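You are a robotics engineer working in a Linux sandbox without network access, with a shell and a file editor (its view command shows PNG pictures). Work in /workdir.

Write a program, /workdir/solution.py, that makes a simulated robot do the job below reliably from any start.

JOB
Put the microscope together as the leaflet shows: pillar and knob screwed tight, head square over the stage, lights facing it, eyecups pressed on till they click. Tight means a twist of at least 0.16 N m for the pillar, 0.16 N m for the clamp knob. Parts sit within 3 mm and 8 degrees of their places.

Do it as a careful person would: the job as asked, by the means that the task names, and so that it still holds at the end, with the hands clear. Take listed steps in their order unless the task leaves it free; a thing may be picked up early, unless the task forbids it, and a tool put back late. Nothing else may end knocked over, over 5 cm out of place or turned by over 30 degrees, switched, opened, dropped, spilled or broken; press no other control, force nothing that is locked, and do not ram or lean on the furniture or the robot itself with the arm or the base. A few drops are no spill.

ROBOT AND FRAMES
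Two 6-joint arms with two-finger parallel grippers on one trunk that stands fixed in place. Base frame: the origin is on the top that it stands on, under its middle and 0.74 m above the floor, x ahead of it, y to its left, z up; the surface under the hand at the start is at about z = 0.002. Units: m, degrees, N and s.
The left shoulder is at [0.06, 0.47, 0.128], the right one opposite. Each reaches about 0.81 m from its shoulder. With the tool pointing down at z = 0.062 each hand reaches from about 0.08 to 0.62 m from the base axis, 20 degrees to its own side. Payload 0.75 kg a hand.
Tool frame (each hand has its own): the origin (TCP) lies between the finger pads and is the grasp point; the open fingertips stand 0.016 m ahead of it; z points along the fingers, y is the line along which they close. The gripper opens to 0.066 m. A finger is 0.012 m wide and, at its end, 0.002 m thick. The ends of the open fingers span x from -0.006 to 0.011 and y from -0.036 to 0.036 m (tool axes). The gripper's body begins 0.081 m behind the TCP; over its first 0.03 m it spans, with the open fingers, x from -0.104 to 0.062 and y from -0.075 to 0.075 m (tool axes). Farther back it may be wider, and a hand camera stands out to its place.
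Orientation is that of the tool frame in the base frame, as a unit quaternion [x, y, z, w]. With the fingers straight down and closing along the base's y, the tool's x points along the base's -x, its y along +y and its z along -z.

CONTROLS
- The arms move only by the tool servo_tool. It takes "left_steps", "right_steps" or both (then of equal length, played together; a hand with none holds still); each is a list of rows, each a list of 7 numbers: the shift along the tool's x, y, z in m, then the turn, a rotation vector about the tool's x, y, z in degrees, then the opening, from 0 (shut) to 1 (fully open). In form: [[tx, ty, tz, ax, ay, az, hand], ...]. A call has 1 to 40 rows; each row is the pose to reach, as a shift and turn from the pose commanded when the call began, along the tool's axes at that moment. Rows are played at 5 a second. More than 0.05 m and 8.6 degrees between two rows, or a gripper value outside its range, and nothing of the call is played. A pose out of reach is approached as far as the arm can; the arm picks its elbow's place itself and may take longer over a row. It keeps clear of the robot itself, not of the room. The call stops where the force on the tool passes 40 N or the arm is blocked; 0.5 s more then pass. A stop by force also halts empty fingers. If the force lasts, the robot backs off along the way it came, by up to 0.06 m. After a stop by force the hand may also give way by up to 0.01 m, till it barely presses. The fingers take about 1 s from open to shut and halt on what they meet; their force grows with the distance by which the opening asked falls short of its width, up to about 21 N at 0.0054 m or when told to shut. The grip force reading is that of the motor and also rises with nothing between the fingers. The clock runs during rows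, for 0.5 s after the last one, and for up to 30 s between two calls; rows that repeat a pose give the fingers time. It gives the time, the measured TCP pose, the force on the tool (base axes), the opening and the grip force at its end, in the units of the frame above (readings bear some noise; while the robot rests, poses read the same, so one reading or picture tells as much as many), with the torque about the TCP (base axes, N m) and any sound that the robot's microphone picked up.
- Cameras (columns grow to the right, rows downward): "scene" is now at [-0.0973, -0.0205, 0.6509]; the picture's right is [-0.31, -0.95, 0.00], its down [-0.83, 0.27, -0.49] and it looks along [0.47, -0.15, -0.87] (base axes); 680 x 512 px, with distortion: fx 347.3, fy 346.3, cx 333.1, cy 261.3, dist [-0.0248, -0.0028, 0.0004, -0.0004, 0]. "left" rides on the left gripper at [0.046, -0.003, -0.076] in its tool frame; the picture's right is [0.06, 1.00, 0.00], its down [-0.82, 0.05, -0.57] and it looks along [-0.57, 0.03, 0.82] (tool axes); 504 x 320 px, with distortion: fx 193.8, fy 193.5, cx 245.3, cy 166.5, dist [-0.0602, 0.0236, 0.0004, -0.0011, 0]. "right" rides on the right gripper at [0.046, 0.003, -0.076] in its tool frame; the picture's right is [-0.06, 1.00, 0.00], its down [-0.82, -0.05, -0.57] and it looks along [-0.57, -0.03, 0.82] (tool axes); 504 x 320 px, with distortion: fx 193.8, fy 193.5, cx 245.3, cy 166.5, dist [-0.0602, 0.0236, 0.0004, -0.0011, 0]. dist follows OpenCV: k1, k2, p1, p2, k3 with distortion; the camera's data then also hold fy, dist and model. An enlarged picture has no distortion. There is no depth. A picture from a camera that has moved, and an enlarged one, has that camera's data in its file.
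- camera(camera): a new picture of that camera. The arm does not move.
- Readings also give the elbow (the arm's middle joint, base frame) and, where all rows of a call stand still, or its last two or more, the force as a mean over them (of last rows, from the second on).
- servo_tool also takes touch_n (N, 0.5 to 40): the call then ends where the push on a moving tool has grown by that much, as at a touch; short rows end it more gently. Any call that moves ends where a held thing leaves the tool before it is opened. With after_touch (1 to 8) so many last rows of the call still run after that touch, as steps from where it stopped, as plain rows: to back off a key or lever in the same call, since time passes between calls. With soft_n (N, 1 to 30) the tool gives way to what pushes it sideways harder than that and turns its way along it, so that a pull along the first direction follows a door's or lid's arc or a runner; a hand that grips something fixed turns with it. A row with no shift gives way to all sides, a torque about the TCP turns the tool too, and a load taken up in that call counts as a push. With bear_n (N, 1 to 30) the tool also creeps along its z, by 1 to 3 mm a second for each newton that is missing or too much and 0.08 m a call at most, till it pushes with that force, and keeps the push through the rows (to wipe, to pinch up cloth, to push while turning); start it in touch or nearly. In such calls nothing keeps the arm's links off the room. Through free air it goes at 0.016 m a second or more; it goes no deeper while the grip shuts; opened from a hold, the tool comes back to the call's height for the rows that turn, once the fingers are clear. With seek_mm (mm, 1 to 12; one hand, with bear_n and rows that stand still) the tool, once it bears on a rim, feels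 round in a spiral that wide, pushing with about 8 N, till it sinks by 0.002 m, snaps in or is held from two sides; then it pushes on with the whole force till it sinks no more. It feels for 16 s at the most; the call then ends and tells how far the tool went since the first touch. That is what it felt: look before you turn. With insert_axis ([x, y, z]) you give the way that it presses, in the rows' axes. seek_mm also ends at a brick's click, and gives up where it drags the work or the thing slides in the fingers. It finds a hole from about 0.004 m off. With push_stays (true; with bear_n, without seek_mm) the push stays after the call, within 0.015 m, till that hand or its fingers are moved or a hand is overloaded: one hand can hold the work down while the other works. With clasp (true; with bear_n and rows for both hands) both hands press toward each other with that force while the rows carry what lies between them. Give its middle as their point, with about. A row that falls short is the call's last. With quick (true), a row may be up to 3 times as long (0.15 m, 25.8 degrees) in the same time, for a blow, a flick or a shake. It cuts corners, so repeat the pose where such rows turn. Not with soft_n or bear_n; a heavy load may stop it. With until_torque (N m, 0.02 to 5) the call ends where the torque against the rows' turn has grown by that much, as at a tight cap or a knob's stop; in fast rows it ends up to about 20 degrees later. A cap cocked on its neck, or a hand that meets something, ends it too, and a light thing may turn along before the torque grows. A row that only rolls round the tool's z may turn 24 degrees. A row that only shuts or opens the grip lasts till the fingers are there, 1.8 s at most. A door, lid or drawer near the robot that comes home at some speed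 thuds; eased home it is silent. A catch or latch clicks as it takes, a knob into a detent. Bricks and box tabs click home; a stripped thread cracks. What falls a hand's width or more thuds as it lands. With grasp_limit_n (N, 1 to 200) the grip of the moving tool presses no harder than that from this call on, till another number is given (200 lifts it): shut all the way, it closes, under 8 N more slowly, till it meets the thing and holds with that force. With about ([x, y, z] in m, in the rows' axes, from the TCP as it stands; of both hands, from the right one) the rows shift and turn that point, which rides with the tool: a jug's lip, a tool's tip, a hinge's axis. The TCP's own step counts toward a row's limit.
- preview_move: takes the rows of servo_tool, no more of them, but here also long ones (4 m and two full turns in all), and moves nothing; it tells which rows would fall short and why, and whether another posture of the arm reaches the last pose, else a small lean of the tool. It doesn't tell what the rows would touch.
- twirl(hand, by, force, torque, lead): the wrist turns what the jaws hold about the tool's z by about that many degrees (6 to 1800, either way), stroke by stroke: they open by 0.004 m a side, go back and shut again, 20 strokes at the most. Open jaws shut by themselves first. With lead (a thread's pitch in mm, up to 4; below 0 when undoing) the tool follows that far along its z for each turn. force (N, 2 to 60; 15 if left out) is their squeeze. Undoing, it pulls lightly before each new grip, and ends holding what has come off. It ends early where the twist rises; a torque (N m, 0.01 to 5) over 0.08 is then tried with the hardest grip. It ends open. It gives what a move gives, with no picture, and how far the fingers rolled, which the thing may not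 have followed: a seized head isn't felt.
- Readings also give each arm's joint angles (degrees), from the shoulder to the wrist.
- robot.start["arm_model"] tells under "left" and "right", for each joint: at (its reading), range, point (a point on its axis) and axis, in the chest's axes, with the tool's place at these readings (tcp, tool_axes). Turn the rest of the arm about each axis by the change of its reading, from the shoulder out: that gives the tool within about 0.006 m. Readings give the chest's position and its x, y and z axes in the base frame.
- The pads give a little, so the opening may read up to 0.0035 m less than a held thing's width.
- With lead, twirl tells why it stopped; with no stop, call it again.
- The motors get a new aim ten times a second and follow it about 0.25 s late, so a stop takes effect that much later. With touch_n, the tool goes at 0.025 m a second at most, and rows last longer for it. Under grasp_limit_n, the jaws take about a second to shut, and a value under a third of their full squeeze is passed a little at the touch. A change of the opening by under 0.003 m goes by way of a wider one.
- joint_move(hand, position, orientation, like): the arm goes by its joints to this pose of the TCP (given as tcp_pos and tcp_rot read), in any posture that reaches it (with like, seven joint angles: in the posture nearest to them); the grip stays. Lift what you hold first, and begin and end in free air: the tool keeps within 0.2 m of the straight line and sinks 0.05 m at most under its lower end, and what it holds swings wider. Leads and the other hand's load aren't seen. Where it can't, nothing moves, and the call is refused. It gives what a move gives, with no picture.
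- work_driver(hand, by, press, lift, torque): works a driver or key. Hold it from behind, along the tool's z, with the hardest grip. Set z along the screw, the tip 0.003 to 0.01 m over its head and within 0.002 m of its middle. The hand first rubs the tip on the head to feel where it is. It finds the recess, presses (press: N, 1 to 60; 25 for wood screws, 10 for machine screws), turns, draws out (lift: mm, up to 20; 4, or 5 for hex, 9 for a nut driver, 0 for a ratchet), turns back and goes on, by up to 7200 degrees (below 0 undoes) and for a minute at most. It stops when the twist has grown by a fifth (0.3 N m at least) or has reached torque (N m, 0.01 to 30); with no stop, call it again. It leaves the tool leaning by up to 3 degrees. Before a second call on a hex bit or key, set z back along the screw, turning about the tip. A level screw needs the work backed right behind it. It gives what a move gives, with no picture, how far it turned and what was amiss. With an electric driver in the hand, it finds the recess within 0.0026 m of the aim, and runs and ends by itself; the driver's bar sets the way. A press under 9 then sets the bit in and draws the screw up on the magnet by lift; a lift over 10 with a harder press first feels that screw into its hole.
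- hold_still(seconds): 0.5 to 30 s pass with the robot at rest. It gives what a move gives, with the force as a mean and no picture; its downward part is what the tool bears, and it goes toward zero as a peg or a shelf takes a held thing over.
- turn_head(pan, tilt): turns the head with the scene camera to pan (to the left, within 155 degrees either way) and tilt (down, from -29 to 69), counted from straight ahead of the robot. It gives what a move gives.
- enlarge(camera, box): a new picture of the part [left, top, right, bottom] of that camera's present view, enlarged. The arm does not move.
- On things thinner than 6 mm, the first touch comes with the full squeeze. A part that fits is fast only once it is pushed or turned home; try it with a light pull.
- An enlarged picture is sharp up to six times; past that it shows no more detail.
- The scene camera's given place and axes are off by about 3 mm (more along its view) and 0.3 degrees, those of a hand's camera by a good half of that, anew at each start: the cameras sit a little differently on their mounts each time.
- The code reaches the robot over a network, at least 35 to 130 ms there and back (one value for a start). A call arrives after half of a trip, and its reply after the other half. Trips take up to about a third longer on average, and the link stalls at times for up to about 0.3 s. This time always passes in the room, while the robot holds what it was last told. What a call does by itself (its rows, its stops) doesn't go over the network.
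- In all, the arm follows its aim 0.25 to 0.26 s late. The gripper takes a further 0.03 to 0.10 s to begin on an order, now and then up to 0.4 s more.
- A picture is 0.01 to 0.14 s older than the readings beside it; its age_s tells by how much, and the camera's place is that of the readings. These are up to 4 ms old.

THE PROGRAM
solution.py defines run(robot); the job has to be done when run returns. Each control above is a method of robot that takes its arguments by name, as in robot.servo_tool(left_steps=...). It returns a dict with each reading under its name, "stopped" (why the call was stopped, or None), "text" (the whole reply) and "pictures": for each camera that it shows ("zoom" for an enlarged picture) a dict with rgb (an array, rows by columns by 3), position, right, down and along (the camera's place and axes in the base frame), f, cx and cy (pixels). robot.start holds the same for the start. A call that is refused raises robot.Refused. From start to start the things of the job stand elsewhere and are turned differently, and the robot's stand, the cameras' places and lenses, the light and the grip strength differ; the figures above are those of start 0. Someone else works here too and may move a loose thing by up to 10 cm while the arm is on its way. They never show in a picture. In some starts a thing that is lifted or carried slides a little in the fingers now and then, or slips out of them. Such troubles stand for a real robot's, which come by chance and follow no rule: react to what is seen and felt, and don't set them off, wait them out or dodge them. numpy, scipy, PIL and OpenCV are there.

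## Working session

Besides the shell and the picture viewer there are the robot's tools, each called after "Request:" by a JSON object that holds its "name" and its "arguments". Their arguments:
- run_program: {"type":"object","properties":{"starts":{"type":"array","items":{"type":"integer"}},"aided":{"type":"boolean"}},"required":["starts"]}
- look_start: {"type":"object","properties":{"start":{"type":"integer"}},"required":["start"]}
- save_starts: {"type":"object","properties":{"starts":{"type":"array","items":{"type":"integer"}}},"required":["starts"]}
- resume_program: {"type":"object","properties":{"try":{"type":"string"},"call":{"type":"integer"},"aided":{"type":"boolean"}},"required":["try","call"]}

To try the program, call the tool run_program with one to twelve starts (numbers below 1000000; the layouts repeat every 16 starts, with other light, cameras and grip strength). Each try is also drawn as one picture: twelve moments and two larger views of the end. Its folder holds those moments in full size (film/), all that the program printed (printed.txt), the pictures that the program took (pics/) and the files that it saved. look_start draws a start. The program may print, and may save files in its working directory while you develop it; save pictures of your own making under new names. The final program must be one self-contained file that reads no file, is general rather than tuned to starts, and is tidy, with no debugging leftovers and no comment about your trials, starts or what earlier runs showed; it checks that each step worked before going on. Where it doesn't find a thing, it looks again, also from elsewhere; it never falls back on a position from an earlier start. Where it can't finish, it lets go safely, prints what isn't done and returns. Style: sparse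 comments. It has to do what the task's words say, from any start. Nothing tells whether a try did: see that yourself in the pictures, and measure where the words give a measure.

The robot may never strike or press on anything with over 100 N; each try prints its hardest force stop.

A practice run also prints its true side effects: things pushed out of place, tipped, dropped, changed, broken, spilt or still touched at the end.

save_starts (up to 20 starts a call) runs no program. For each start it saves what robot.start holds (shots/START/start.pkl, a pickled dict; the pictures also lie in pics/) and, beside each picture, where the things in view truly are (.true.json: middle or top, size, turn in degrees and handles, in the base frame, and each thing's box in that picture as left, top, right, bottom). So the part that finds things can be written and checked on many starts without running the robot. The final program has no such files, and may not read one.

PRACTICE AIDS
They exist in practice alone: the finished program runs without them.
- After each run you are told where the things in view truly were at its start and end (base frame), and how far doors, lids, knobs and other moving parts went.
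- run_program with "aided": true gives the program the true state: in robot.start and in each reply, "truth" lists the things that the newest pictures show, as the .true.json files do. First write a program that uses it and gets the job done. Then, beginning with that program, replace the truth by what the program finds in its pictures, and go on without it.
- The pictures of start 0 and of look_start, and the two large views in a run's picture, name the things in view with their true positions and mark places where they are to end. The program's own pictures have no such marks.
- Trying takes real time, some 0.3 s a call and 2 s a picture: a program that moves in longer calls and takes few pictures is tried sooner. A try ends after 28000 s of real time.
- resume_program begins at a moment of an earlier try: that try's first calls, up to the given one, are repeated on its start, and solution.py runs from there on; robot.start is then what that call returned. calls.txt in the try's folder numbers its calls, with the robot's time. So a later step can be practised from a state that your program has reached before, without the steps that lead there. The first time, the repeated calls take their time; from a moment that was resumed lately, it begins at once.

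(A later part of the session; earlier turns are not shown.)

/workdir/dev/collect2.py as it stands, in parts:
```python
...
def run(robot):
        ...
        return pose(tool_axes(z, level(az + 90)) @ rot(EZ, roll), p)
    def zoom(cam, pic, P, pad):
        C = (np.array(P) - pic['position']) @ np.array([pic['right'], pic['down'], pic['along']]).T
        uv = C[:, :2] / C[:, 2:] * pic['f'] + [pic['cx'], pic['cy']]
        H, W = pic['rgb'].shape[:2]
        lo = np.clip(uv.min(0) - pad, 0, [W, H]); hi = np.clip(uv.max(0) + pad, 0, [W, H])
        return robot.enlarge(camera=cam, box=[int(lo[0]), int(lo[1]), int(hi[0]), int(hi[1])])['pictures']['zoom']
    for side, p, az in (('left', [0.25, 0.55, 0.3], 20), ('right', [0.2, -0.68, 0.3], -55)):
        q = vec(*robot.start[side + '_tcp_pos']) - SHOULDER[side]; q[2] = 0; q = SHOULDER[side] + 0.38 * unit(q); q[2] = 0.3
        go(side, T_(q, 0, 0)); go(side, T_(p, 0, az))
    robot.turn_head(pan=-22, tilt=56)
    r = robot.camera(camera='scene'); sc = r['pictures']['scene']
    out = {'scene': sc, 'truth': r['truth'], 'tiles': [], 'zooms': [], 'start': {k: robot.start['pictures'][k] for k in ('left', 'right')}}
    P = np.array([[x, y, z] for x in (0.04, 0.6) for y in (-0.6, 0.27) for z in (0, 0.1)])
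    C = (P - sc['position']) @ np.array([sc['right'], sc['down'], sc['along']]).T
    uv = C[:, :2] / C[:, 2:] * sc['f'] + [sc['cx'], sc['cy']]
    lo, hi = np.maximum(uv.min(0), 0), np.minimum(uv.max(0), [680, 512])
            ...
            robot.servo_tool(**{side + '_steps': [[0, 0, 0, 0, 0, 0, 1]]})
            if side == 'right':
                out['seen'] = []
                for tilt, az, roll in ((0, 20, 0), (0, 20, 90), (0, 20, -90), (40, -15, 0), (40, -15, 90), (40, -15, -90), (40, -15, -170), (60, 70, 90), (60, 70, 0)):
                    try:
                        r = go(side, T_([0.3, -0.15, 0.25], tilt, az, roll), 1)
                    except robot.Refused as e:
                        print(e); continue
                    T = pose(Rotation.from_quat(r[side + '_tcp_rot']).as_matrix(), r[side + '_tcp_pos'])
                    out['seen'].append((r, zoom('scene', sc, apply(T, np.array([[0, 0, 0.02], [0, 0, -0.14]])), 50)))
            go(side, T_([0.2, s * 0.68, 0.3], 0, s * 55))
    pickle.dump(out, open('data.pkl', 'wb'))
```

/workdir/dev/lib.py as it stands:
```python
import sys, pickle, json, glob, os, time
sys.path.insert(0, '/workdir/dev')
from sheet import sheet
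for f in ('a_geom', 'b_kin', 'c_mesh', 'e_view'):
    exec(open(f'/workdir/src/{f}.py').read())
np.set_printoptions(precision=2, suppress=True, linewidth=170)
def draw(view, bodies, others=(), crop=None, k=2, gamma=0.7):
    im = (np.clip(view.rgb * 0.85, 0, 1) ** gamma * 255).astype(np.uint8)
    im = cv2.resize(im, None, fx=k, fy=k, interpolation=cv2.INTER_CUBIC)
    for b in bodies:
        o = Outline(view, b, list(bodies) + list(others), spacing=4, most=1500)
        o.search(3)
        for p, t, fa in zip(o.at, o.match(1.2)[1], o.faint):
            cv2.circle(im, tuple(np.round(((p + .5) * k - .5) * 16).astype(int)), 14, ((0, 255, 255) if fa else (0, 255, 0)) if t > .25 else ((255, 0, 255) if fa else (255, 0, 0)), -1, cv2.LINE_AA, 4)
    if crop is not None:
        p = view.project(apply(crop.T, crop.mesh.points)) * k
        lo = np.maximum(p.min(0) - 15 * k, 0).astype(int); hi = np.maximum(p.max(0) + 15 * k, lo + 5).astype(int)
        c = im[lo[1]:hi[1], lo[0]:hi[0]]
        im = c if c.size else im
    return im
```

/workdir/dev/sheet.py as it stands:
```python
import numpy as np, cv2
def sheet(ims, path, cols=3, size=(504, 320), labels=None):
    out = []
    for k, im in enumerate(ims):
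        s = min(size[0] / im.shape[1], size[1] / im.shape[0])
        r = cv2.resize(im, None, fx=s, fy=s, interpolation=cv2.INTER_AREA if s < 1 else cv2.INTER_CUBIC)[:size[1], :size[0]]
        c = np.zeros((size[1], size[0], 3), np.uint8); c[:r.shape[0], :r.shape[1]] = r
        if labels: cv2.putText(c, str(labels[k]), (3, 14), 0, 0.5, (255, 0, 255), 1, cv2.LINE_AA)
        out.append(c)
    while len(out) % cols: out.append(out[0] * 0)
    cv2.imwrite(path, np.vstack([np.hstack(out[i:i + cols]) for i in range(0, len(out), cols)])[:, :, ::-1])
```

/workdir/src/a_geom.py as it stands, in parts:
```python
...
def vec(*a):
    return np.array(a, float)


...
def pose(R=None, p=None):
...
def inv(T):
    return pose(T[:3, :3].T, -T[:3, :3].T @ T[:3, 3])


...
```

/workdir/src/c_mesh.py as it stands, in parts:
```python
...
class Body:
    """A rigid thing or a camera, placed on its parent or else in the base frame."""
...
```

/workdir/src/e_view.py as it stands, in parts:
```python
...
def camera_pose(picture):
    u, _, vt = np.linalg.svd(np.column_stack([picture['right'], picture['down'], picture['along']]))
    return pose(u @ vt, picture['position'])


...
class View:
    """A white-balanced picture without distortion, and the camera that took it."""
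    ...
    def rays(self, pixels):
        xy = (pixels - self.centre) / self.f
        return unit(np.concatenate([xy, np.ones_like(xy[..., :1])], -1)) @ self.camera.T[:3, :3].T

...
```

Request:
{"name": "run_program", "arguments": {"starts": [1,3,4,6,7,8,10,11,12,13,14,15], "aided": true}}

```text
start 1: the program ran to its end; ended at 12 s after 21 calls; force stops 0; side effects: none; picture: runs/006_start1/film.png
truly, at the start (base frame, m): microscope base middle [0.297, -0.187, 0.019], turned 91.0 degrees; gooseneck light middle [0.348, -0.005, 0.009], turned 14.0 degrees; gooseneck light middle [0.308, 0.096, 0.008], turned 72.0 degrees; stage plate middle [0.097, -0.048, 0.004], turned 169.0 degrees; focus bracket middle [0.447, -0.479, 0.025], turned -55.0 degrees; microscope head middle [0.214, -0.362, 0.054], turned -3.0 degrees; eyepiece middle [0.453, -0.154, 0.022], turned -67.0 degrees; eyepiece middle [0.41, -0.298, 0.022], turned -154.0 degrees; pillar middle [0.086, -0.066, 0.082], turned -10.0 degrees; clamp knob middle [0.385, 0.044, 0.014], turned -95.0 degrees; eyecup middle [0.456, -0.369, 0.012], turned 153.0 degrees; eyecup middle [0.446, 0.037, 0.012], turned 147.0 degrees; peg rack middle [0.353, -0.055, 0.013], turned -91.0 degrees; earphone jack middle [0.308, 0.175, 0.016], turned -90.0 degrees; phone camera middle [0.354, 0.175, 0.016], turned -90.0 degrees; sim card middle [0.26, 0.187, 0.013], turned -90.0 degrees
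truly, at the end (base frame, m): microscope base middle [0.297, -0.187, 0.019], turned 91.0 degrees; gooseneck light middle [0.348, -0.005, 0.009], turned 14.0 degrees; gooseneck light middle [0.308, 0.096, 0.008], turned 72.0 degrees; stage plate middle [0.097, -0.048, 0.004], turned 169.0 degrees; focus bracket middle [0.447, -0.479, 0.025], turned -55.0 degrees; microscope head middle [0.214, -0.362, 0.054], turned -3.0 degrees; eyepiece middle [0.453, -0.154, 0.022], turned -67.0 degrees; eyepiece middle [0.41, -0.298, 0.022], turned -154.0 degrees; pillar middle [0.086, -0.066, 0.082], turned -10.0 degrees; clamp knob middle [0.385, 0.044, 0.014], turned -95.0 degrees; eyecup middle [0.456, -0.369, 0.012], turned 153.0 degrees; eyecup middle [0.446, 0.037, 0.012], turned 147.0 degrees; keypad middle [0.308, 0.54, 0.015], turned -87.0 degrees; ribbed parts mat middle [0.308, 0.62, 0.008], turned -90.0 degrees; black patch lead middle [0.336, -0.635, 0.003]; red patch lead middle [0.336, -0.743, 0.003]

start 3: the program ran to its end; ended at 11 s after 21 calls; force stops 0; side effects: none; picture: runs/006_start3/film.png
truly, at the start (base frame, m): microscope base middle [0.345, -0.174, 0.019], turned -92.0 degrees; gooseneck light middle [0.219, -0.364, 0.008], turned 165.0 degrees; gooseneck light middle [0.429, -0.028, 0.009], turned 99.0 degrees; stage plate middle [0.181, 0.063, 0.005], turned -176.0 degrees; focus bracket middle [0.429, -0.439, 0.025], turned -22.0 degrees; microscope head middle [0.314, -0.31, 0.054], turned -1.0 degrees; eyepiece middle [0.468, -0.317, 0.022], turned 40.0 degrees; eyepiece middle [0.404, -0.308, 0.022], turned -171.0 degrees; pillar middle [0.191, -0.194, 0.074], turned 172.0 degrees; clamp knob middle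 [0.501, -0.057, 0.014], turned 179.0 degrees; eyecup middle [0.49, -0.199, 0.012], turned -54.0 degrees; eyecup middle [0.433, 0.04, 0.012], turned 5.0 degrees; peg rack middle [0.335, -0.045, 0.013], turned -90.0 degrees; earphone jack middle [0.308, 0.175, 0.016], turned -90.0 degrees; phone camera middle [0.354, 0.175, 0.016], turned -90.0 degrees; sim card middle [0.26, 0.187, 0.013], turned -90.0 degrees
truly, at the end (base frame, m): microscope base middle [0.345, -0.174, 0.019], turned -92.0 degrees; gooseneck light middle [0.219, -0.364, 0.008], turned 165.0 degrees; gooseneck light middle [0.429, -0.028, 0.009], turned 99.0 degrees; stage plate middle [0.181, 0.063, 0.005], turned -176.0 degrees; focus bracket middle [0.429, -0.439, 0.025], turned -22.0 degrees; microscope head middle [0.314, -0.31, 0.054], turned -1.0 degrees; eyepiece middle [0.468, -0.317, 0.022], turned 40.0 degrees; eyepiece middle [0.404, -0.308, 0.022], turned -171.0 degrees; pillar middle [0.191, -0.194, 0.074], turned 172.0 degrees; clamp knob middle [0.501, -0.057, 0.014], turned 179.0 degrees; eyecup middle [0.49, -0.199, 0.012], turned -54.0 degrees; eyecup middle [0.433, 0.04, 0.012], turned 5.0 degrees; keypad middle [0.308, 0.54, 0.015], turned -87.0 degrees; ribbed parts mat middle [0.308, 0.62, 0.008], turned -90.0 degrees; black patch lead middle [0.336, -0.635, 0.003]; red patch lead middle [0.336, -0.743, 0.003]

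start 4: the program ran to its end; ended at 10 s after 21 calls; force stops 0; side effects: none; picture: runs/006_start4/film.png
truly, at the start (base frame, m): microscope base middle [0.216, -0.178, 0.018], turned -100.0 degrees; gooseneck light middle [0.415, -0.124, 0.01], turned -17.0 degrees; gooseneck light middle [0.198, -0.039, 0.008], turned -135.0 degrees; stage plate middle [0.378, -0.188, 0.006], turned 159.0 degrees; focus bracket middle [0.256, -0.45, 0.025], turned 131.0 degrees; microscope head middle [0.462, -0.332, 0.054], turned -131.0 degrees; eyepiece middle [0.183, -0.298, 0.02], turned 175.0 degrees; eyepiece middle [0.487, -0.458, 0.022], turned 96.0 degrees; pillar middle [0.493, -0.139, 0.076], turned -168.0 degrees; clamp knob middle [0.327, 0.038, 0.014], turned -30.0 degrees; eyecup middle [0.432, 0.112, 0.012], turned -119.0 degrees; eyecup middle [0.374, -0.11, 0.012], turned 0.0 degrees; peg rack middle [0.335, -0.045, 0.013], turned -90.0 degrees; earphone jack middle [0.308, 0.175, 0.016], turned -90.0 degrees; phone camera middle [0.354, 0.175, 0.016], turned -90.0 degrees; sim card middle [0.26, 0.187, 0.013], turned -90.0 degrees
truly, at the end (base frame, m): microscope base middle [0.216, -0.178, 0.018], turned -100.0 degrees; gooseneck light middle [0.415, -0.124, 0.01], turned -17.0 degrees; gooseneck light middle [0.198, -0.039, 0.008], turned -135.0 degrees; stage plate middle [0.378, -0.188, 0.006], turned 159.0 degrees; focus bracket middle [0.256, -0.45, 0.025], turned 131.0 degrees; microscope head middle [0.462, -0.332, 0.054], turned -131.0 degrees; eyepiece middle [0.183, -0.298, 0.02], turned 175.0 degrees; eyepiece middle [0.487, -0.458, 0.022], turned 96.0 degrees; pillar middle [0.493, -0.139, 0.076],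 turned -168.0 degrees; clamp knob middle [0.327, 0.038, 0.014], turned -30.0 degrees; eyecup middle [0.432, 0.112, 0.012], turned -119.0 degrees; eyecup middle [0.374, -0.11, 0.012], turned 0.0 degrees; keypad middle [0.308, 0.54, 0.015], turned -87.0 degrees; ribbed parts mat middle [0.308, 0.62, 0.008], turned -90.0 degrees; black patch lead middle [0.336, -0.635, 0.003]; red patch lead middle [0.336, -0.743, 0.003]

start 6: the program ran to its end; ended at 10 s after 21 calls; force stops 0; side effects: none; picture: runs/006_start6/film.png
truly, at the start (base frame, m): microscope base middle [0.203, -0.191, 0.018], turned -101.0 degrees; gooseneck light middle [0.393, -0.047, 0.02], turned 158.0 degrees; gooseneck light middle [0.265, 0.021, 0.009], turned 109.0 degrees; stage plate middle [0.155, -0.035, 0.004], turned 26.0 degrees; focus bracket middle [0.245, -0.376, 0.025], turned -109.0 degrees; microscope head middle [0.404, -0.3, 0.054], turned 1.0 degrees; eyepiece middle [0.487, -0.079, 0.022], turned -30.0 degrees; eyepiece middle [0.462, -0.422, 0.022], turned 24.0 degrees; pillar middle [0.463, 0.189, 0.017], turned -177.0 degrees; clamp knob middle [0.278, 0.095, 0.014], turned -51.0 degrees; eyecup middle [0.391, 0.075, 0.012], turned -163.0 degrees; eyecup middle [0.392, -0.121, 0.012], turned 6.0 degrees; peg rack middle [0.336, -0.041, 0.013], turned -88.0 degrees; phone camera middle [0.354, 0.175, 0.016], turned -90.0 degrees; earphone jack middle [0.308, 0.175, 0.016], turned -90.0 degrees; sim card middle [0.26, 0.187, 0.013], turned -90.0 degrees
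truly, at the end (base frame, m): microscope base middle [0.203, -0.191, 0.018], turned -101.0 degrees; gooseneck light middle [0.393, -0.047, 0.02], turned 158.0 degrees; gooseneck light middle [0.265, 0.021, 0.009], turned 109.0 degrees; stage plate middle [0.155, -0.035, 0.004], turned 26.0 degrees; focus bracket middle [0.245, -0.376, 0.025], turned -109.0 degrees; microscope head middle [0.404, -0.3, 0.054], turned 1.0 degrees; eyepiece middle [0.487, -0.079, 0.022], turned -30.0 degrees; eyepiece middle [0.462, -0.422, 0.022], turned 24.0 degrees; pillar middle [0.463, 0.189, 0.017], turned -177.0 degrees; clamp knob middle [0.278, 0.095, 0.014], turned -51.0 degrees; eyecup middle [0.391, 0.075, 0.012], turned -163.0 degrees; eyecup middle [0.392, -0.121, 0.012], turned 6.0 degrees; keypad middle [0.308, 0.54, 0.015], turned -87.0 degrees; display middle [0.308, 0.62, 0.015], turned -94.0 degrees; ribbed parts mat middle [0.308, 0.62, 0.008], turned -90.0 degrees; black patch lead middle [0.336, -0.635, 0.003]

start 7: the program ran to its end; ended at 10 s after 21 calls; force stops 0; side effects: none; picture: runs/006_start7/film.png
truly, at the start (base frame, m): microscope base middle [0.345, -0.195, 0.019], turned -90.0 degrees; gooseneck light middle [0.311, 0.098, 0.013], turned 177.0 degrees; gooseneck light middle [0.245, 0.191, 0.01], turned 38.0 degrees; stage plate middle [0.281, 0.099, 0.006], turned -105.0 degrees; focus bracket middle [0.386, -0.459, 0.025], turned 96.0 degrees; microscope head middle [0.301, -0.349, 0.054], turned -141.0 degrees; eyepiece middle [0.405, 0.034, 0.022], turned 10.0 degrees; eyepiece middle [0.491, -0.231, 0.022], turned -103.0 degrees; pillar middle [0.428, -0.085, 0.076], turned -117.0 degrees; clamp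 knob middle [0.135, 0.076, 0.012], turned 171.0 degrees; eyecup middle [0.466, -0.002, 0.012], turned -15.0 degrees; eyecup middle [0.395, 0.109, 0.011], turned 41.0 degrees; phone camera middle [0.361, 0.204, 0.016], turned -93.0 degrees; earphone jack middle [0.315, 0.206, 0.016], turned -93.0 degrees; peg rack middle [0.335, -0.045, 0.013], turned -90.0 degrees; sim card middle [0.268, 0.221, 0.013], turned -93.0 degrees
truly, at the end (base frame, m): microscope base middle [0.345, -0.195, 0.019], turned -90.0 degrees; gooseneck light middle [0.311, 0.098, 0.013], turned 177.0 degrees; gooseneck light middle [0.245, 0.191, 0.01], turned 38.0 degrees; stage plate middle [0.281, 0.099, 0.006], turned -105.0 degrees; focus bracket middle [0.386, -0.459, 0.025], turned 96.0 degrees; microscope head middle [0.301, -0.349, 0.054], turned -141.0 degrees; eyepiece middle [0.405, 0.034, 0.022], turned 10.0 degrees; eyepiece middle [0.491, -0.231, 0.022], turned -103.0 degrees; pillar middle [0.428, -0.085, 0.076], turned -117.0 degrees; clamp knob middle [0.135, 0.076, 0.012], turned 171.0 degrees; eyecup middle [0.466, -0.002, 0.012], turned -15.0 degrees; eyecup middle [0.395, 0.109, 0.011], turned 41.0 degrees; keypad middle [0.308, 0.54, 0.015], turned -87.0 degrees; ribbed parts mat middle [0.308, 0.62, 0.008], turned -90.0 degrees; black patch lead middle [0.336, -0.635, 0.003]; red patch lead middle [0.336, -0.743, 0.003]

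start 8: the program ran to its end; ended at 9 s after 21 calls; force stops 0; side effects: none; picture: runs/006_start8/film.png
truly, at the start (base frame, m): microscope base middle [0.295, -0.168, 0.019], turned 91.0 degrees; gooseneck light middle [0.483, -0.142, 0.009], turned -88.0 degrees; gooseneck light middle [0.169, 0.108, 0.007], turned 165.0 degrees; stage plate middle [0.322, 0.062, 0.006], turned -180.0 degrees; focus bracket middle [0.24, -0.337, 0.025], turned -79.0 degrees; microscope head middle [0.433, -0.312, 0.054], turned -5.0 degrees; eyepiece middle [0.424, -0.382, 0.022], turned 112.0 degrees; eyepiece middle [0.396, -0.479, 0.022], turned 2.0 degrees; pillar middle [0.235, 0.123, 0.017], turned -31.0 degrees; clamp knob middle [0.446, 0.014, 0.014], turned 63.0 degrees; eyecup middle [0.443, 0.123, 0.012], turned 8.0 degrees; eyecup middle [0.438, -0.194, 0.012], turned -143.0 degrees; keypad middle [0.308, 0.54, 0.015], turned -87.0 degrees; back cover middle [0.452, 0.34, 0.008], turned -2.0 degrees; earpiece middle [0.354, 0.312, 0.015], turned -90.0 degrees; display middle [0.308, 0.62, 0.015], turned -94.0 degrees
truly, at the end (base frame, m): microscope base middle [0.295, -0.168, 0.019], turned 91.0 degrees; gooseneck light middle [0.483, -0.142, 0.009], turned -88.0 degrees; gooseneck light middle [0.169, 0.108, 0.007], turned 165.0 degrees; stage plate middle [0.322, 0.062, 0.006], turned -180.0 degrees; focus bracket middle [0.24, -0.337, 0.025], turned -79.0 degrees; microscope head middle [0.433, -0.312, 0.054], turned -5.0 degrees; eyepiece middle [0.424, -0.382, 0.022], turned 112.0 degrees; eyepiece middle [0.396, -0.479, 0.022], turned 2.0 degrees; pillar middle [0.235, 0.123, 0.017], turned -31.0 degrees; clamp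 knob middle [0.446, 0.014, 0.014], turned 63.0 degrees; eyecup middle [0.443, 0.123, 0.012], turned 8.0 degrees; eyecup middle [0.438, -0.194, 0.012], turned -143.0 degrees; keypad middle [0.308, 0.54, 0.015], turned -87.0 degrees; display middle [0.308, 0.62, 0.015], turned -94.0 degrees; ribbed parts mat middle [0.308, 0.62, 0.008], turned -90.0 degrees; circuit board middle [0.308, 0.702, 0.015], turned -88.0 degrees

start 10: the program ran to its end; ended at 10 s after 21 calls; force stops 0; side effects: none; picture: runs/006_start10/film.png
truly, at the start (base frame, m): microscope base middle [0.345, -0.195, 0.019], turned -90.0 degrees; gooseneck light middle [0.259, -0.106, 0.017], turned -106.0 degrees; gooseneck light middle [0.482, 0.005, 0.009], turned -120.0 degrees; stage plate middle [0.132, 0.021, 0.004], turned 66.0 degrees; focus bracket middle [0.341, -0.486, 0.025], turned 88.0 degrees; microscope head middle [0.315, -0.37, 0.054], turned 178.0 degrees; eyepiece middle [0.432, -0.314, 0.022], turned -7.0 degrees; eyepiece middle [0.443, -0.415, 0.022], turned 133.0 degrees; pillar middle [0.184, -0.143, 0.074], turned -46.0 degrees; clamp knob middle [0.197, 0.107, 0.012], turned 163.0 degrees; eyecup middle [0.425, 0.051, 0.012], turned -129.0 degrees; eyecup middle [0.256, 0.024, 0.012], turned -74.0 degrees; peg rack middle [0.35, -0.056, 0.013], turned -96.0 degrees; earphone jack middle [0.308, 0.175, 0.016], turned -90.0 degrees; phone camera middle [0.354, 0.175, 0.016], turned -90.0 degrees; sim card middle [0.26, 0.187, 0.013], turned -90.0 degrees
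truly, at the end (base frame, m): microscope base middle [0.345, -0.195, 0.019], turned -90.0 degrees; gooseneck light middle [0.259, -0.106, 0.017], turned -106.0 degrees; gooseneck light middle [0.482, 0.005, 0.009], turned -120.0 degrees; stage plate middle [0.132, 0.021, 0.004], turned 66.0 degrees; focus bracket middle [0.341, -0.486, 0.025], turned 88.0 degrees; microscope head middle [0.315, -0.37, 0.054], turned 178.0 degrees; eyepiece middle [0.432, -0.314, 0.022], turned -7.0 degrees; eyepiece middle [0.443, -0.415, 0.022], turned 133.0 degrees; pillar middle [0.184, -0.143, 0.074], turned -46.0 degrees; clamp knob middle [0.197, 0.107, 0.012], turned 163.0 degrees; eyecup middle [0.425, 0.051, 0.012], turned -129.0 degrees; eyecup middle [0.256, 0.024, 0.012], turned -74.0 degrees; ribbed parts mat middle [0.308, 0.62, 0.008], turned -90.0 degrees; black patch lead middle [0.336, -0.635, 0.003]; red patch lead middle [0.336, -0.743, 0.003]; torch module middle [0.26, 0.313, 0.016], turned -90.0 degrees

start 11: the program ran to its end; ended at 12 s after 21 calls; force stops 0; side effects: none; picture: runs/006_start11/film.png
truly, at the start (base frame, m): microscope base middle [0.35, -0.192, 0.019], turned -91.0 degrees; gooseneck light middle [0.465, 0.11, 0.009], turned 117.0 degrees; gooseneck light middle [0.159, 0.021, 0.008], turned 113.0 degrees; stage plate middle [0.14, 0.045, 0.004], turned -26.0 degrees; focus bracket middle [0.339, -0.513, 0.025], turned -160.0 degrees; microscope head middle [0.199, -0.35, 0.053], turned 164.0 degrees; eyepiece middle [0.491, -0.13, 0.022], turned 118.0 degrees; eyepiece middle [0.292, -0.324, 0.022], turned -132.0 degrees; pillar middle [0.28, 0.06, 0.076], turned -161.0 degrees; clamp knob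 middle [0.349, 0.044, 0.014], turned -135.0 degrees; eyecup middle [0.365, -0.331, 0.012], turned 27.0 degrees; eyecup middle [0.475, -0.026, 0.012], turned 84.0 degrees; peg rack middle [0.335, -0.045, 0.013], turned -90.0 degrees; phone camera middle [0.354, 0.175, 0.016], turned -90.0 degrees; earphone jack middle [0.308, 0.175, 0.016], turned -90.0 degrees; sim card middle [0.26, 0.187, 0.013], turned -90.0 degrees
truly, at the end (base frame, m): microscope base middle [0.35, -0.192, 0.019], turned -91.0 degrees; gooseneck light middle [0.465, 0.11, 0.009], turned 117.0 degrees; gooseneck light middle [0.159, 0.021, 0.008], turned 113.0 degrees; stage plate middle [0.14, 0.045, 0.004], turned -26.0 degrees; focus bracket middle [0.339, -0.513, 0.025], turned -160.0 degrees; microscope head middle [0.199, -0.35, 0.053], turned 164.0 degrees; eyepiece middle [0.491, -0.13, 0.022], turned 118.0 degrees; eyepiece middle [0.292, -0.324, 0.022], turned -132.0 degrees; pillar middle [0.28, 0.06, 0.076], turned -161.0 degrees; clamp knob middle [0.349, 0.044, 0.014], turned -135.0 degrees; eyecup middle [0.365, -0.331, 0.012], turned 27.0 degrees; eyecup middle [0.475, -0.026, 0.012], turned 84.0 degrees; keypad middle [0.308, 0.54, 0.015], turned -87.0 degrees; display middle [0.308, 0.62, 0.015], turned -94.0 degrees; ribbed parts mat middle [0.308, 0.62, 0.008], turned -90.0 degrees; black patch lead middle [0.336, -0.635, 0.003]

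start 12: the program ran to its end; ended at 8 s after 21 calls; force stops 0; side effects: none; picture: runs/006_start12/film.png
truly, at the start (base frame, m): microscope base middle [0.307, -0.237, 0.019], turned -86.0 degrees; gooseneck light middle [0.154, 0.028, 0.01], turned 48.0 degrees; gooseneck light middle [0.128, -0.177, 0.012], turned 105.0 degrees; stage plate middle [0.108, -0.18, 0.004], turned 108.0 degrees; focus bracket middle [0.284, -0.518, 0.025], turned -98.0 degrees; microscope head middle [0.187, -0.367, 0.054], turned 41.0 degrees; eyepiece middle [0.426, -0.396, 0.022], turned 134.0 degrees; eyepiece middle [0.34, -0.41, 0.022], turned -58.0 degrees; pillar middle [0.426, -0.108, 0.076], turned -140.0 degrees; clamp knob middle [0.158, -0.082, 0.013], turned -100.0 degrees; eyecup middle [0.235, 0.014, 0.012], turned 20.0 degrees; eyecup middle [0.387, -0.001, 0.012], turned -23.0 degrees; keypad middle [0.258, 0.49, 0.015], turned -87.0 degrees; leaflet middle [0.581, 0.37, 0.135], turned -90.0 degrees; display middle [0.258, 0.57, 0.015], turned -94.0 degrees; front shell middle [0.402, 0.62, 0.006], turned -4.0 degrees
truly, at the end (base frame, m): microscope base middle [0.307, -0.237, 0.019], turned -86.0 degrees; gooseneck light middle [0.154, 0.028, 0.01], turned 48.0 degrees; gooseneck light middle [0.128, -0.177, 0.012], turned 105.0 degrees; stage plate middle [0.108, -0.18, 0.004], turned 108.0 degrees; focus bracket middle [0.284, -0.518, 0.025], turned -98.0 degrees; microscope head middle [0.187, -0.367, 0.054], turned 41.0 degrees; eyepiece middle [0.426, -0.396, 0.022], turned 134.0 degrees; eyepiece middle [0.34, -0.41, 0.022], turned -58.0 degrees; pillar middle [0.426, -0.108, 0.076], turned -140.0 degrees;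 clamp knob middle [0.158, -0.082, 0.013], turned -100.0 degrees; eyecup middle [0.235, 0.014, 0.012], turned 20.0 degrees; eyecup middle [0.387, -0.001, 0.012], turned -23.0 degrees; display middle [0.258, 0.57, 0.015], turned -94.0 degrees; keypad middle [0.258, 0.49, 0.015], turned -87.0 degrees; ribbed parts mat middle [0.258, 0.57, 0.008], turned -90.0 degrees; circuit board middle [0.258, 0.652, 0.015], turned -88.0 degrees

start 13: the program ran to its end; ended at 8 s after 21 calls; force stops 0; side effects: none; picture: runs/006_start13/film.png
truly, at the start (base frame, m): microscope base middle [0.368, -0.198, 0.019], turned -91.0 degrees; gooseneck light middle [0.427, -0.101, 0.009], turned -26.0 degrees; gooseneck light middle [0.212, -0.044, 0.008], turned -30.0 degrees; stage plate middle [0.199, -0.206, 0.005], turned -165.0 degrees; focus bracket middle [0.438, -0.461, 0.025], turned -165.0 degrees; microscope head middle [0.323, -0.35, 0.054], turned -6.0 degrees; eyepiece middle [0.489, -0.327, 0.022], turned 91.0 degrees; eyepiece middle [0.384, 0.065, 0.022], turned 152.0 degrees; pillar middle [0.255, 0.089, 0.017], turned 168.0 degrees; clamp knob middle [0.5, 0.05, 0.014], turned -164.0 degrees; eyecup middle [0.459, -0.033, 0.012], turned 12.0 degrees; eyecup middle [0.284, 0.049, 0.012], turned 155.0 degrees; keypad middle [0.308, 0.54, 0.015], turned -87.0 degrees; back cover middle [0.452, 0.34, 0.008], turned -2.0 degrees; leaflet middle [0.631, 0.42, 0.135], turned -90.0 degrees; earpiece middle [0.354, 0.311, 0.015], turned -90.0 degrees
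truly, at the end (base frame, m): microscope base middle [0.368, -0.198, 0.019], turned -91.0 degrees; gooseneck light middle [0.427, -0.101, 0.009], turned -26.0 degrees; gooseneck light middle [0.212, -0.044, 0.008], turned -30.0 degrees; stage plate middle [0.199, -0.206, 0.005], turned -165.0 degrees; focus bracket middle [0.438, -0.461, 0.025], turned -165.0 degrees; microscope head middle [0.323, -0.35, 0.054], turned -6.0 degrees; eyepiece middle [0.489, -0.327, 0.022], turned 91.0 degrees; eyepiece middle [0.384, 0.065, 0.022], turned 152.0 degrees; pillar middle [0.255, 0.089, 0.017], turned 168.0 degrees; clamp knob middle [0.5, 0.05, 0.014], turned -164.0 degrees; eyecup middle [0.459, -0.033, 0.012], turned 12.0 degrees; eyecup middle [0.284, 0.049, 0.012], turned 155.0 degrees; keypad middle [0.308, 0.54, 0.015], turned -87.0 degrees; display middle [0.308, 0.62, 0.015], turned -94.0 degrees; ribbed parts mat middle [0.308, 0.62, 0.008], turned -90.0 degrees; black patch lead middle [0.336, -0.635, 0.003]

start 14: the program ran to its end; ended at 11 s after 21 calls; force stops 0; side effects: none; picture: runs/006_start14/film.png
truly, at the start (base frame, m): microscope base middle [0.348, -0.236, 0.019], turned -93.0 degrees; gooseneck light middle [0.508, 0.041, 0.009], turned -105.0 degrees; gooseneck light middle [0.388, 0.212, 0.009], turned 56.0 degrees; stage plate middle [0.152, -0.037, 0.004], turned 111.0 degrees; focus bracket middle [0.241, -0.443, 0.025], turned -126.0 degrees; microscope head middle [0.485, -0.487, 0.054], turned 172.0 degrees; eyepiece middle [0.309, -0.081, 0.022], turned 24.0 degrees; eyepiece middle [0.442, -0.36, 0.022], turned -91.0 degrees; pillar middle [0.468, -0.099, 0.017], turned 33.0 degrees; clamp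 knob middle [0.174, 0.088, 0.012], turned -50.0 degrees; eyecup middle [0.419, -0.094, 0.012], turned -83.0 degrees; eyecup middle [0.45, 0.122, 0.012], turned -104.0 degrees; peg rack middle [0.338, -0.001, 0.013], turned -96.0 degrees; leaflet middle [0.624, -0.221, 0.135], turned -91.0 degrees; earphone jack middle [0.282, 0.188, 0.016], turned -66.0 degrees; sim card middle [0.233, 0.179, 0.013], turned -66.0 degrees
truly, at the end (base frame, m): microscope base middle [0.348, -0.236, 0.019], turned -93.0 degrees; gooseneck light middle [0.508, 0.041, 0.009], turned -105.0 degrees; gooseneck light middle [0.388, 0.212, 0.009], turned 56.0 degrees; stage plate middle [0.152, -0.037, 0.004], turned 111.0 degrees; focus bracket middle [0.241, -0.443, 0.025], turned -126.0 degrees; microscope head middle [0.485, -0.487, 0.054], turned 172.0 degrees; eyepiece middle [0.309, -0.081, 0.022], turned 24.0 degrees; eyepiece middle [0.442, -0.36, 0.022], turned -91.0 degrees; pillar middle [0.468, -0.099, 0.017], turned 33.0 degrees; clamp knob middle [0.174, 0.088, 0.012], turned -50.0 degrees; eyecup middle [0.419, -0.094, 0.012], turned -83.0 degrees; eyecup middle [0.45, 0.122, 0.012], turned -104.0 degrees; ribbed parts mat middle [0.308, 0.62, 0.008], turned -90.0 degrees; black patch lead middle [0.336, -0.635, 0.003]; red patch lead middle [0.336, -0.743, 0.003]; earpiece middle [0.27, 0.331, 0.015], turned -66.0 degrees

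start 15: the program ran to its end; ended at 10 s after 21 calls; force stops 0; side effects: none; picture: runs/006_start15/film.png
truly, at the start (base frame, m): microscope base middle [0.264, -0.188, 0.019], turned -177.0 degrees; gooseneck light middle [0.366, -0.325, 0.009], turned 22.0 degrees; gooseneck light middle [0.103, -0.055, 0.008], turned -125.0 degrees; stage plate middle [0.091, -0.081, 0.004], turned 65.0 degrees; focus bracket middle [0.317, -0.489, 0.025], turned -85.0 degrees; microscope head middle [0.214, -0.36, 0.054], turned -10.0 degrees; eyepiece middle [0.374, -0.216, 0.022], turned 171.0 degrees; eyepiece middle [0.464, -0.434, 0.022], turned -126.0 degrees; pillar middle [0.252, 0.102, 0.076], turned 94.0 degrees; clamp knob middle [0.288, 0.038, 0.014], turned -126.0 degrees; eyecup middle [0.404, -0.36, 0.012], turned -132.0 degrees; eyecup middle [0.394, -0.154, 0.012], turned -5.0 degrees; keypad middle [0.308, 0.54, 0.015], turned -87.0 degrees; leaflet middle [0.631, 0.42, 0.135], turned -90.0 degrees; back cover middle [0.452, 0.34, 0.008], turned -2.0 degrees; earpiece middle [0.354, 0.311, 0.015], turned -90.0 degrees
truly, at the end (base frame, m): microscope base middle [0.264, -0.188, 0.019], turned -177.0 degrees; gooseneck light middle [0.366, -0.325, 0.009], turned 22.0 degrees; gooseneck light middle [0.103, -0.055, 0.008], turned -125.0 degrees; stage plate middle [0.091, -0.081, 0.004], turned 65.0 degrees; focus bracket middle [0.317, -0.489, 0.025], turned -85.0 degrees; microscope head middle [0.214, -0.36, 0.054], turned -10.0 degrees; eyepiece middle [0.374, -0.216, 0.022], turned 171.0 degrees; eyepiece middle [0.464, -0.434, 0.022], turned -126.0 degrees; pillar middle [0.252, 0.102, 0.076], turned 94.0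 degrees; clamp knob middle [0.288, 0.038, 0.014], turned -126.0 degrees; eyecup middle [0.404, -0.36, 0.012], turned -132.0 degrees; eyecup middle [0.394, -0.154, 0.012], turned -5.0 degrees; keypad middle [0.308, 0.54, 0.015], turned -87.0 degrees; display middle [0.308, 0.62, 0.015], turned -94.0 degrees; ribbed parts mat middle [0.308, 0.62, 0.008], turned -90.0 degrees; circuit board middle [0.308, 0.702, 0.015], turned -88.0 degrees
```

```bash
cd /workdir; cat > /tmp/v.py <<'EOF'
exec(open('/workdir/dev/lib.py').read())
D=pickle.load(open('/workdir/runs/005_start0/data.pkl','rb'))
g=lambda im:(255*(im/255)**0.55).astype(np.uint8)
ims=[g(z['rgb']) for r,z in D['seen']]
sheet(ims+[g(D['hand'][k][2]['rgb']) for k in (0,2,4)],'/tmp/a.png',4,(390,290))
for h in D['hand']: print(h[0],h[1][h[0]+'_grip_width'])
EOF
python3 /tmp/v.py
```

```text
right 0.066
right 0.05
right 0.033
right 0.0169
right 0.0002
left 0.066
left 0.0504
left 0.033
left 0.0162
left 0.0001
```

View /tmp/a.png

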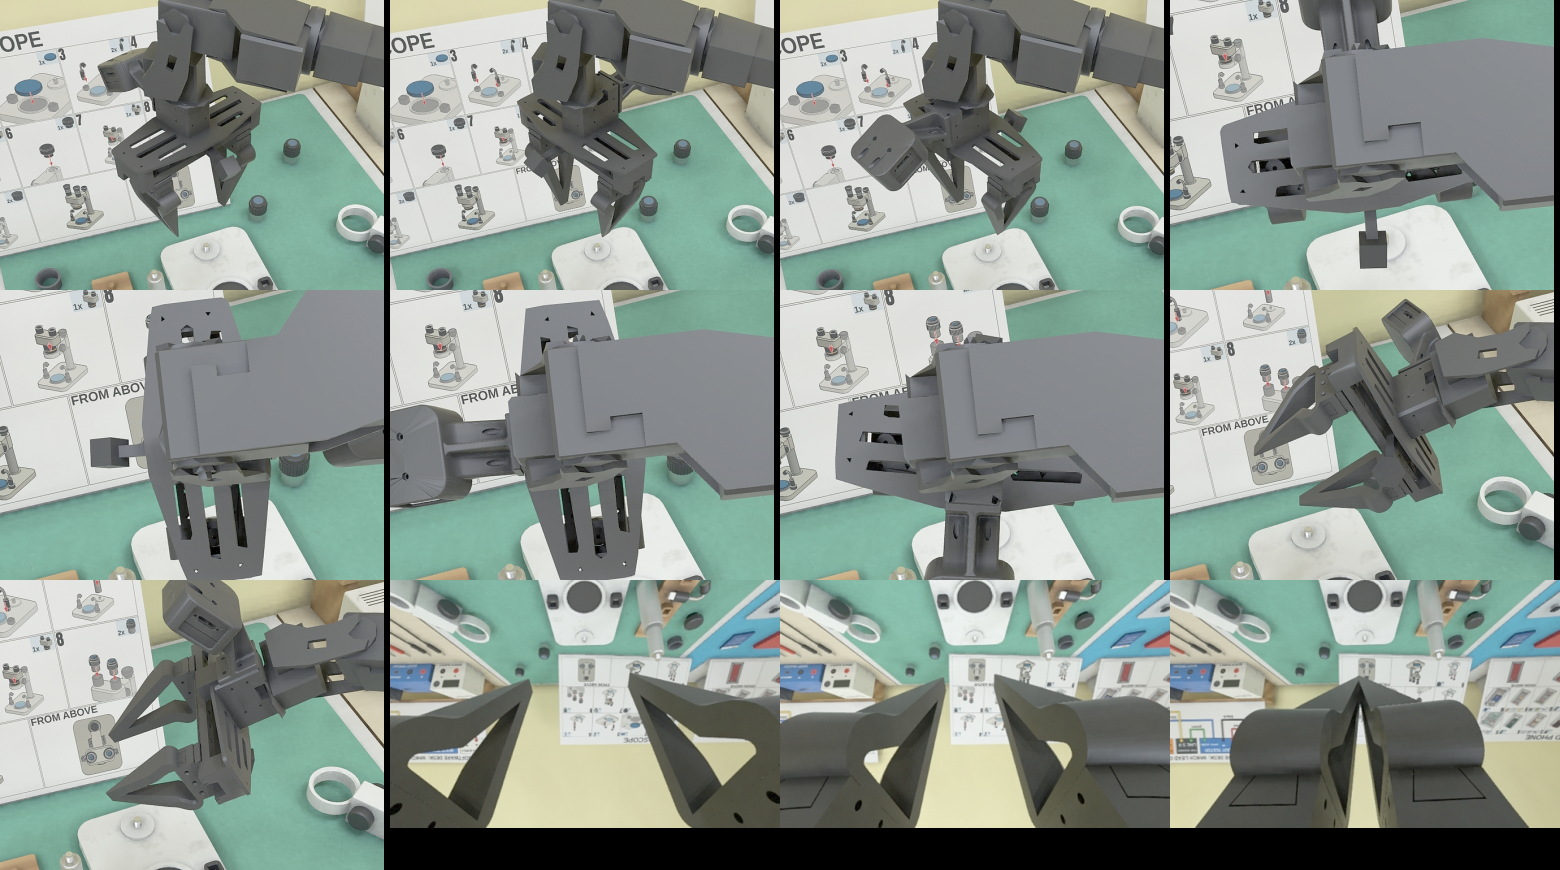

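```bash
cd /workdir; cat > /tmp/v.py <<'EOF'
exec(open('/workdir/dev/lib.py').read())
D=pickle.load(open('/workdir/runs/005_start0/data.pkl','rb'))
rows=[]
for k in (0,2,3,4):
    side,r,p,z=D['hand'][k]
    v=View(p,Body(),np.array([255.]*3))
    im=(np.clip(v.rgb*1.5,0,1)**0.6*255).astype(np.uint8)[100:,:260]
    im=cv2.resize(im,None,fx=2.8,fy=2.8,interpolation=cv2.INTER_CUBIC)
    for x in range(0,260,20):
        cv2.putText(im,str(x),(int(x*2.8),10),0,.35,(255,0,0))
        for y in range(100,320,20):
            cv2.circle(im,(int((x+.5)*2.8),int((y-99.5)*2.8)),1,(255,0,0),-1)
            if x==0: cv2.putText(im,str(y),(0,int((y-100)*2.8)),0,.35,(255,0,0))
    rows.append(im)
cv2.imwrite('/tmp/a.png',np.vstack([np.hstack(rows[:2]),np.hstack(rows[2:])])[:,:,::-1])
for k in (0,1,2,5,6):
    side,r,p,z=D['hand'][k]
    T=pose(Rotation.from_quat(r[side+'_tcp_rot']).as_matrix(),r[side+'_tcp_pos'])
    print(side,np.round((inv(T)@camera_pose(p))[:3].ravel(),4).tolist())
EOF
python3 /tmp/v.py
```

```text
right [-0.0616, -0.8173, -0.5729, 0.0458, 0.9981, -0.0488, -0.0377, 0.002, 0.0028, -0.5741, 0.8188, -0.0762]
right [-0.0609, -0.8178, -0.5723, 0.0457, 0.9981, -0.0492, -0.0359, 0.0018, 0.0012, -0.5734, 0.8193, -0.0762]
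right [-0.0593, -0.8176, -0.5727, 0.0459, 0.9982, -0.0485, -0.0342, 0.0017, 0.0002, -0.5738, 0.819, -0.0764]
left [0.0576, -0.8175, -0.5731, 0.0465, 0.9983, 0.0482, 0.0316, -0.0019, 0.0018, -0.5739, 0.8189, -0.0754]
left [0.0589, -0.8184, -0.5716, 0.0466, 0.9983, 0.0495, 0.032, -0.0019, 0.0021, -0.5725, 0.8199, -0.0756]
```

View /tmp/a.png

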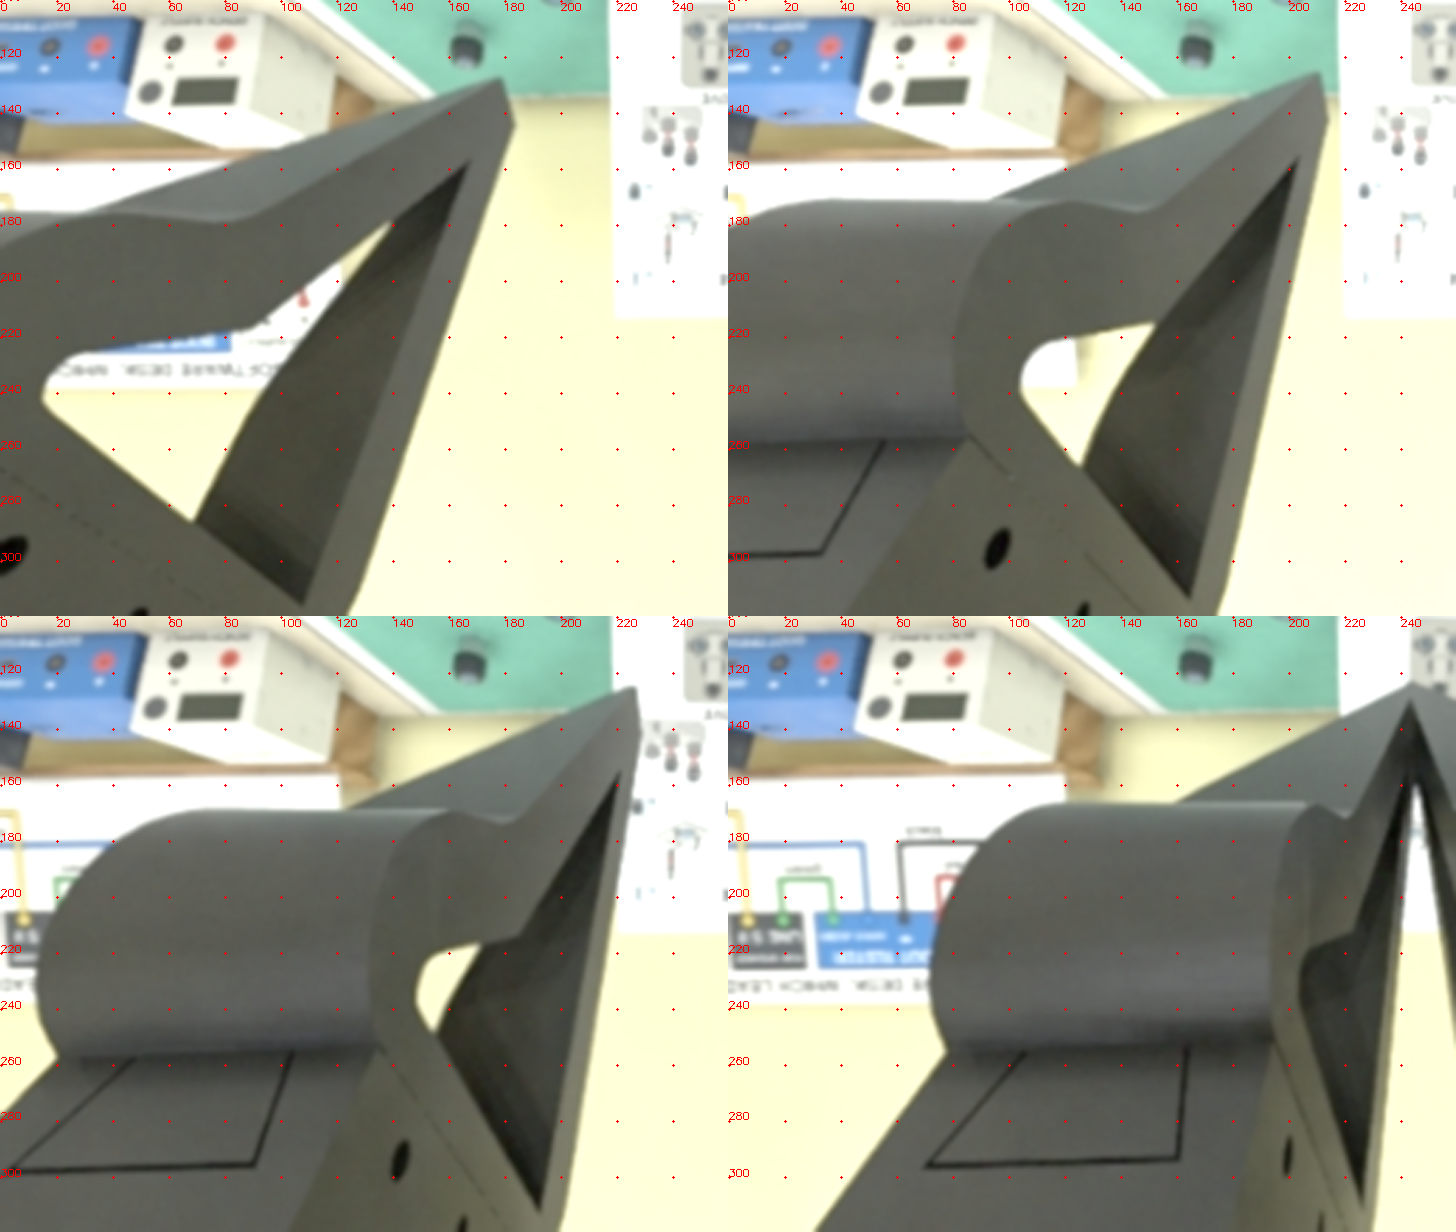

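```bash
cd /workdir; cat > /tmp/v.py <<'EOF'
exec(open('/workdir/dev/lib.py').read())
D=pickle.load(open('/workdir/runs/005_start0/data.pkl','rb'))
side,r,p,z=D['hand'][0]
T=pose(Rotation.from_quat(r[side+'_tcp_rot']).as_matrix(),r[side+'_tcp_pos'])
v=View(p,Body(None,inv(T)@camera_pose(p)),np.array([255.]*3))
W=[0.066,0.033,0.0169,0.0002]
pts=dict(A=[(179,127.5),(211,125.3),(226.5,124.5),(243,123.5)],B=[(183.3,144),(214,142),(228.5,141),None],C=[(167,157),(204,155.5),(221.5,154.5),None],
D=[(107.5,315),(164.5,313),(193,312),(226,310)],E=[(83,178.5),(147,174.8),(181,173.5),(222,172)],F=[(15,242),(104,238),(148,236),(203,234)],G=[None,(85,256),(133,253),(193,250)],H=[None,None,(20,257),(78,255)],
I=[(124,319),(175,319),(200,319),None],J=[None,(122,171),(162,169),(208,167)],K=[None,None,(70,169),(122,167)],L=[(174,128.5),(206,126),(221.5,125),None],M=[None,(42,319),(103,319),(178,319)])
for n,P in pts.items():
    A=np.zeros((3,3));b=np.zeros(3)
    for w,q in zip(W,P):
        if q is None: continue
        d=v.rays(vec(*q)); o=v.eye+vec(0,w/2,0); M=np.eye(3)-np.outer(d,d); A+=M;b+=M@o
    print(n,np.linalg.solve(A,b)*1000)
EOF
python3 /tmp/v.py
```

```text
A [ 7.39 -1.69 16.65]
B [-1.92 -1.63 16.24]
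C [ 1.72 -2.92 -3.01]
D [-16.1   -7.36 -55.75]
E [ 19.84  -5.48 -40.68]
F [ 18.46  -7.12 -56.27]
G [ 19.95  -7.35 -60.15]
H [ 22.   -22.44 -61.44]
I [-26.99  -8.26 -53.84]
J [ 25.61  -6.23 -46.87]
K [ 29.75 -18.09 -51.69]
L [ 7.31 -4.21 16.24]
M [ 19.55  -7.32 -68.03]
```

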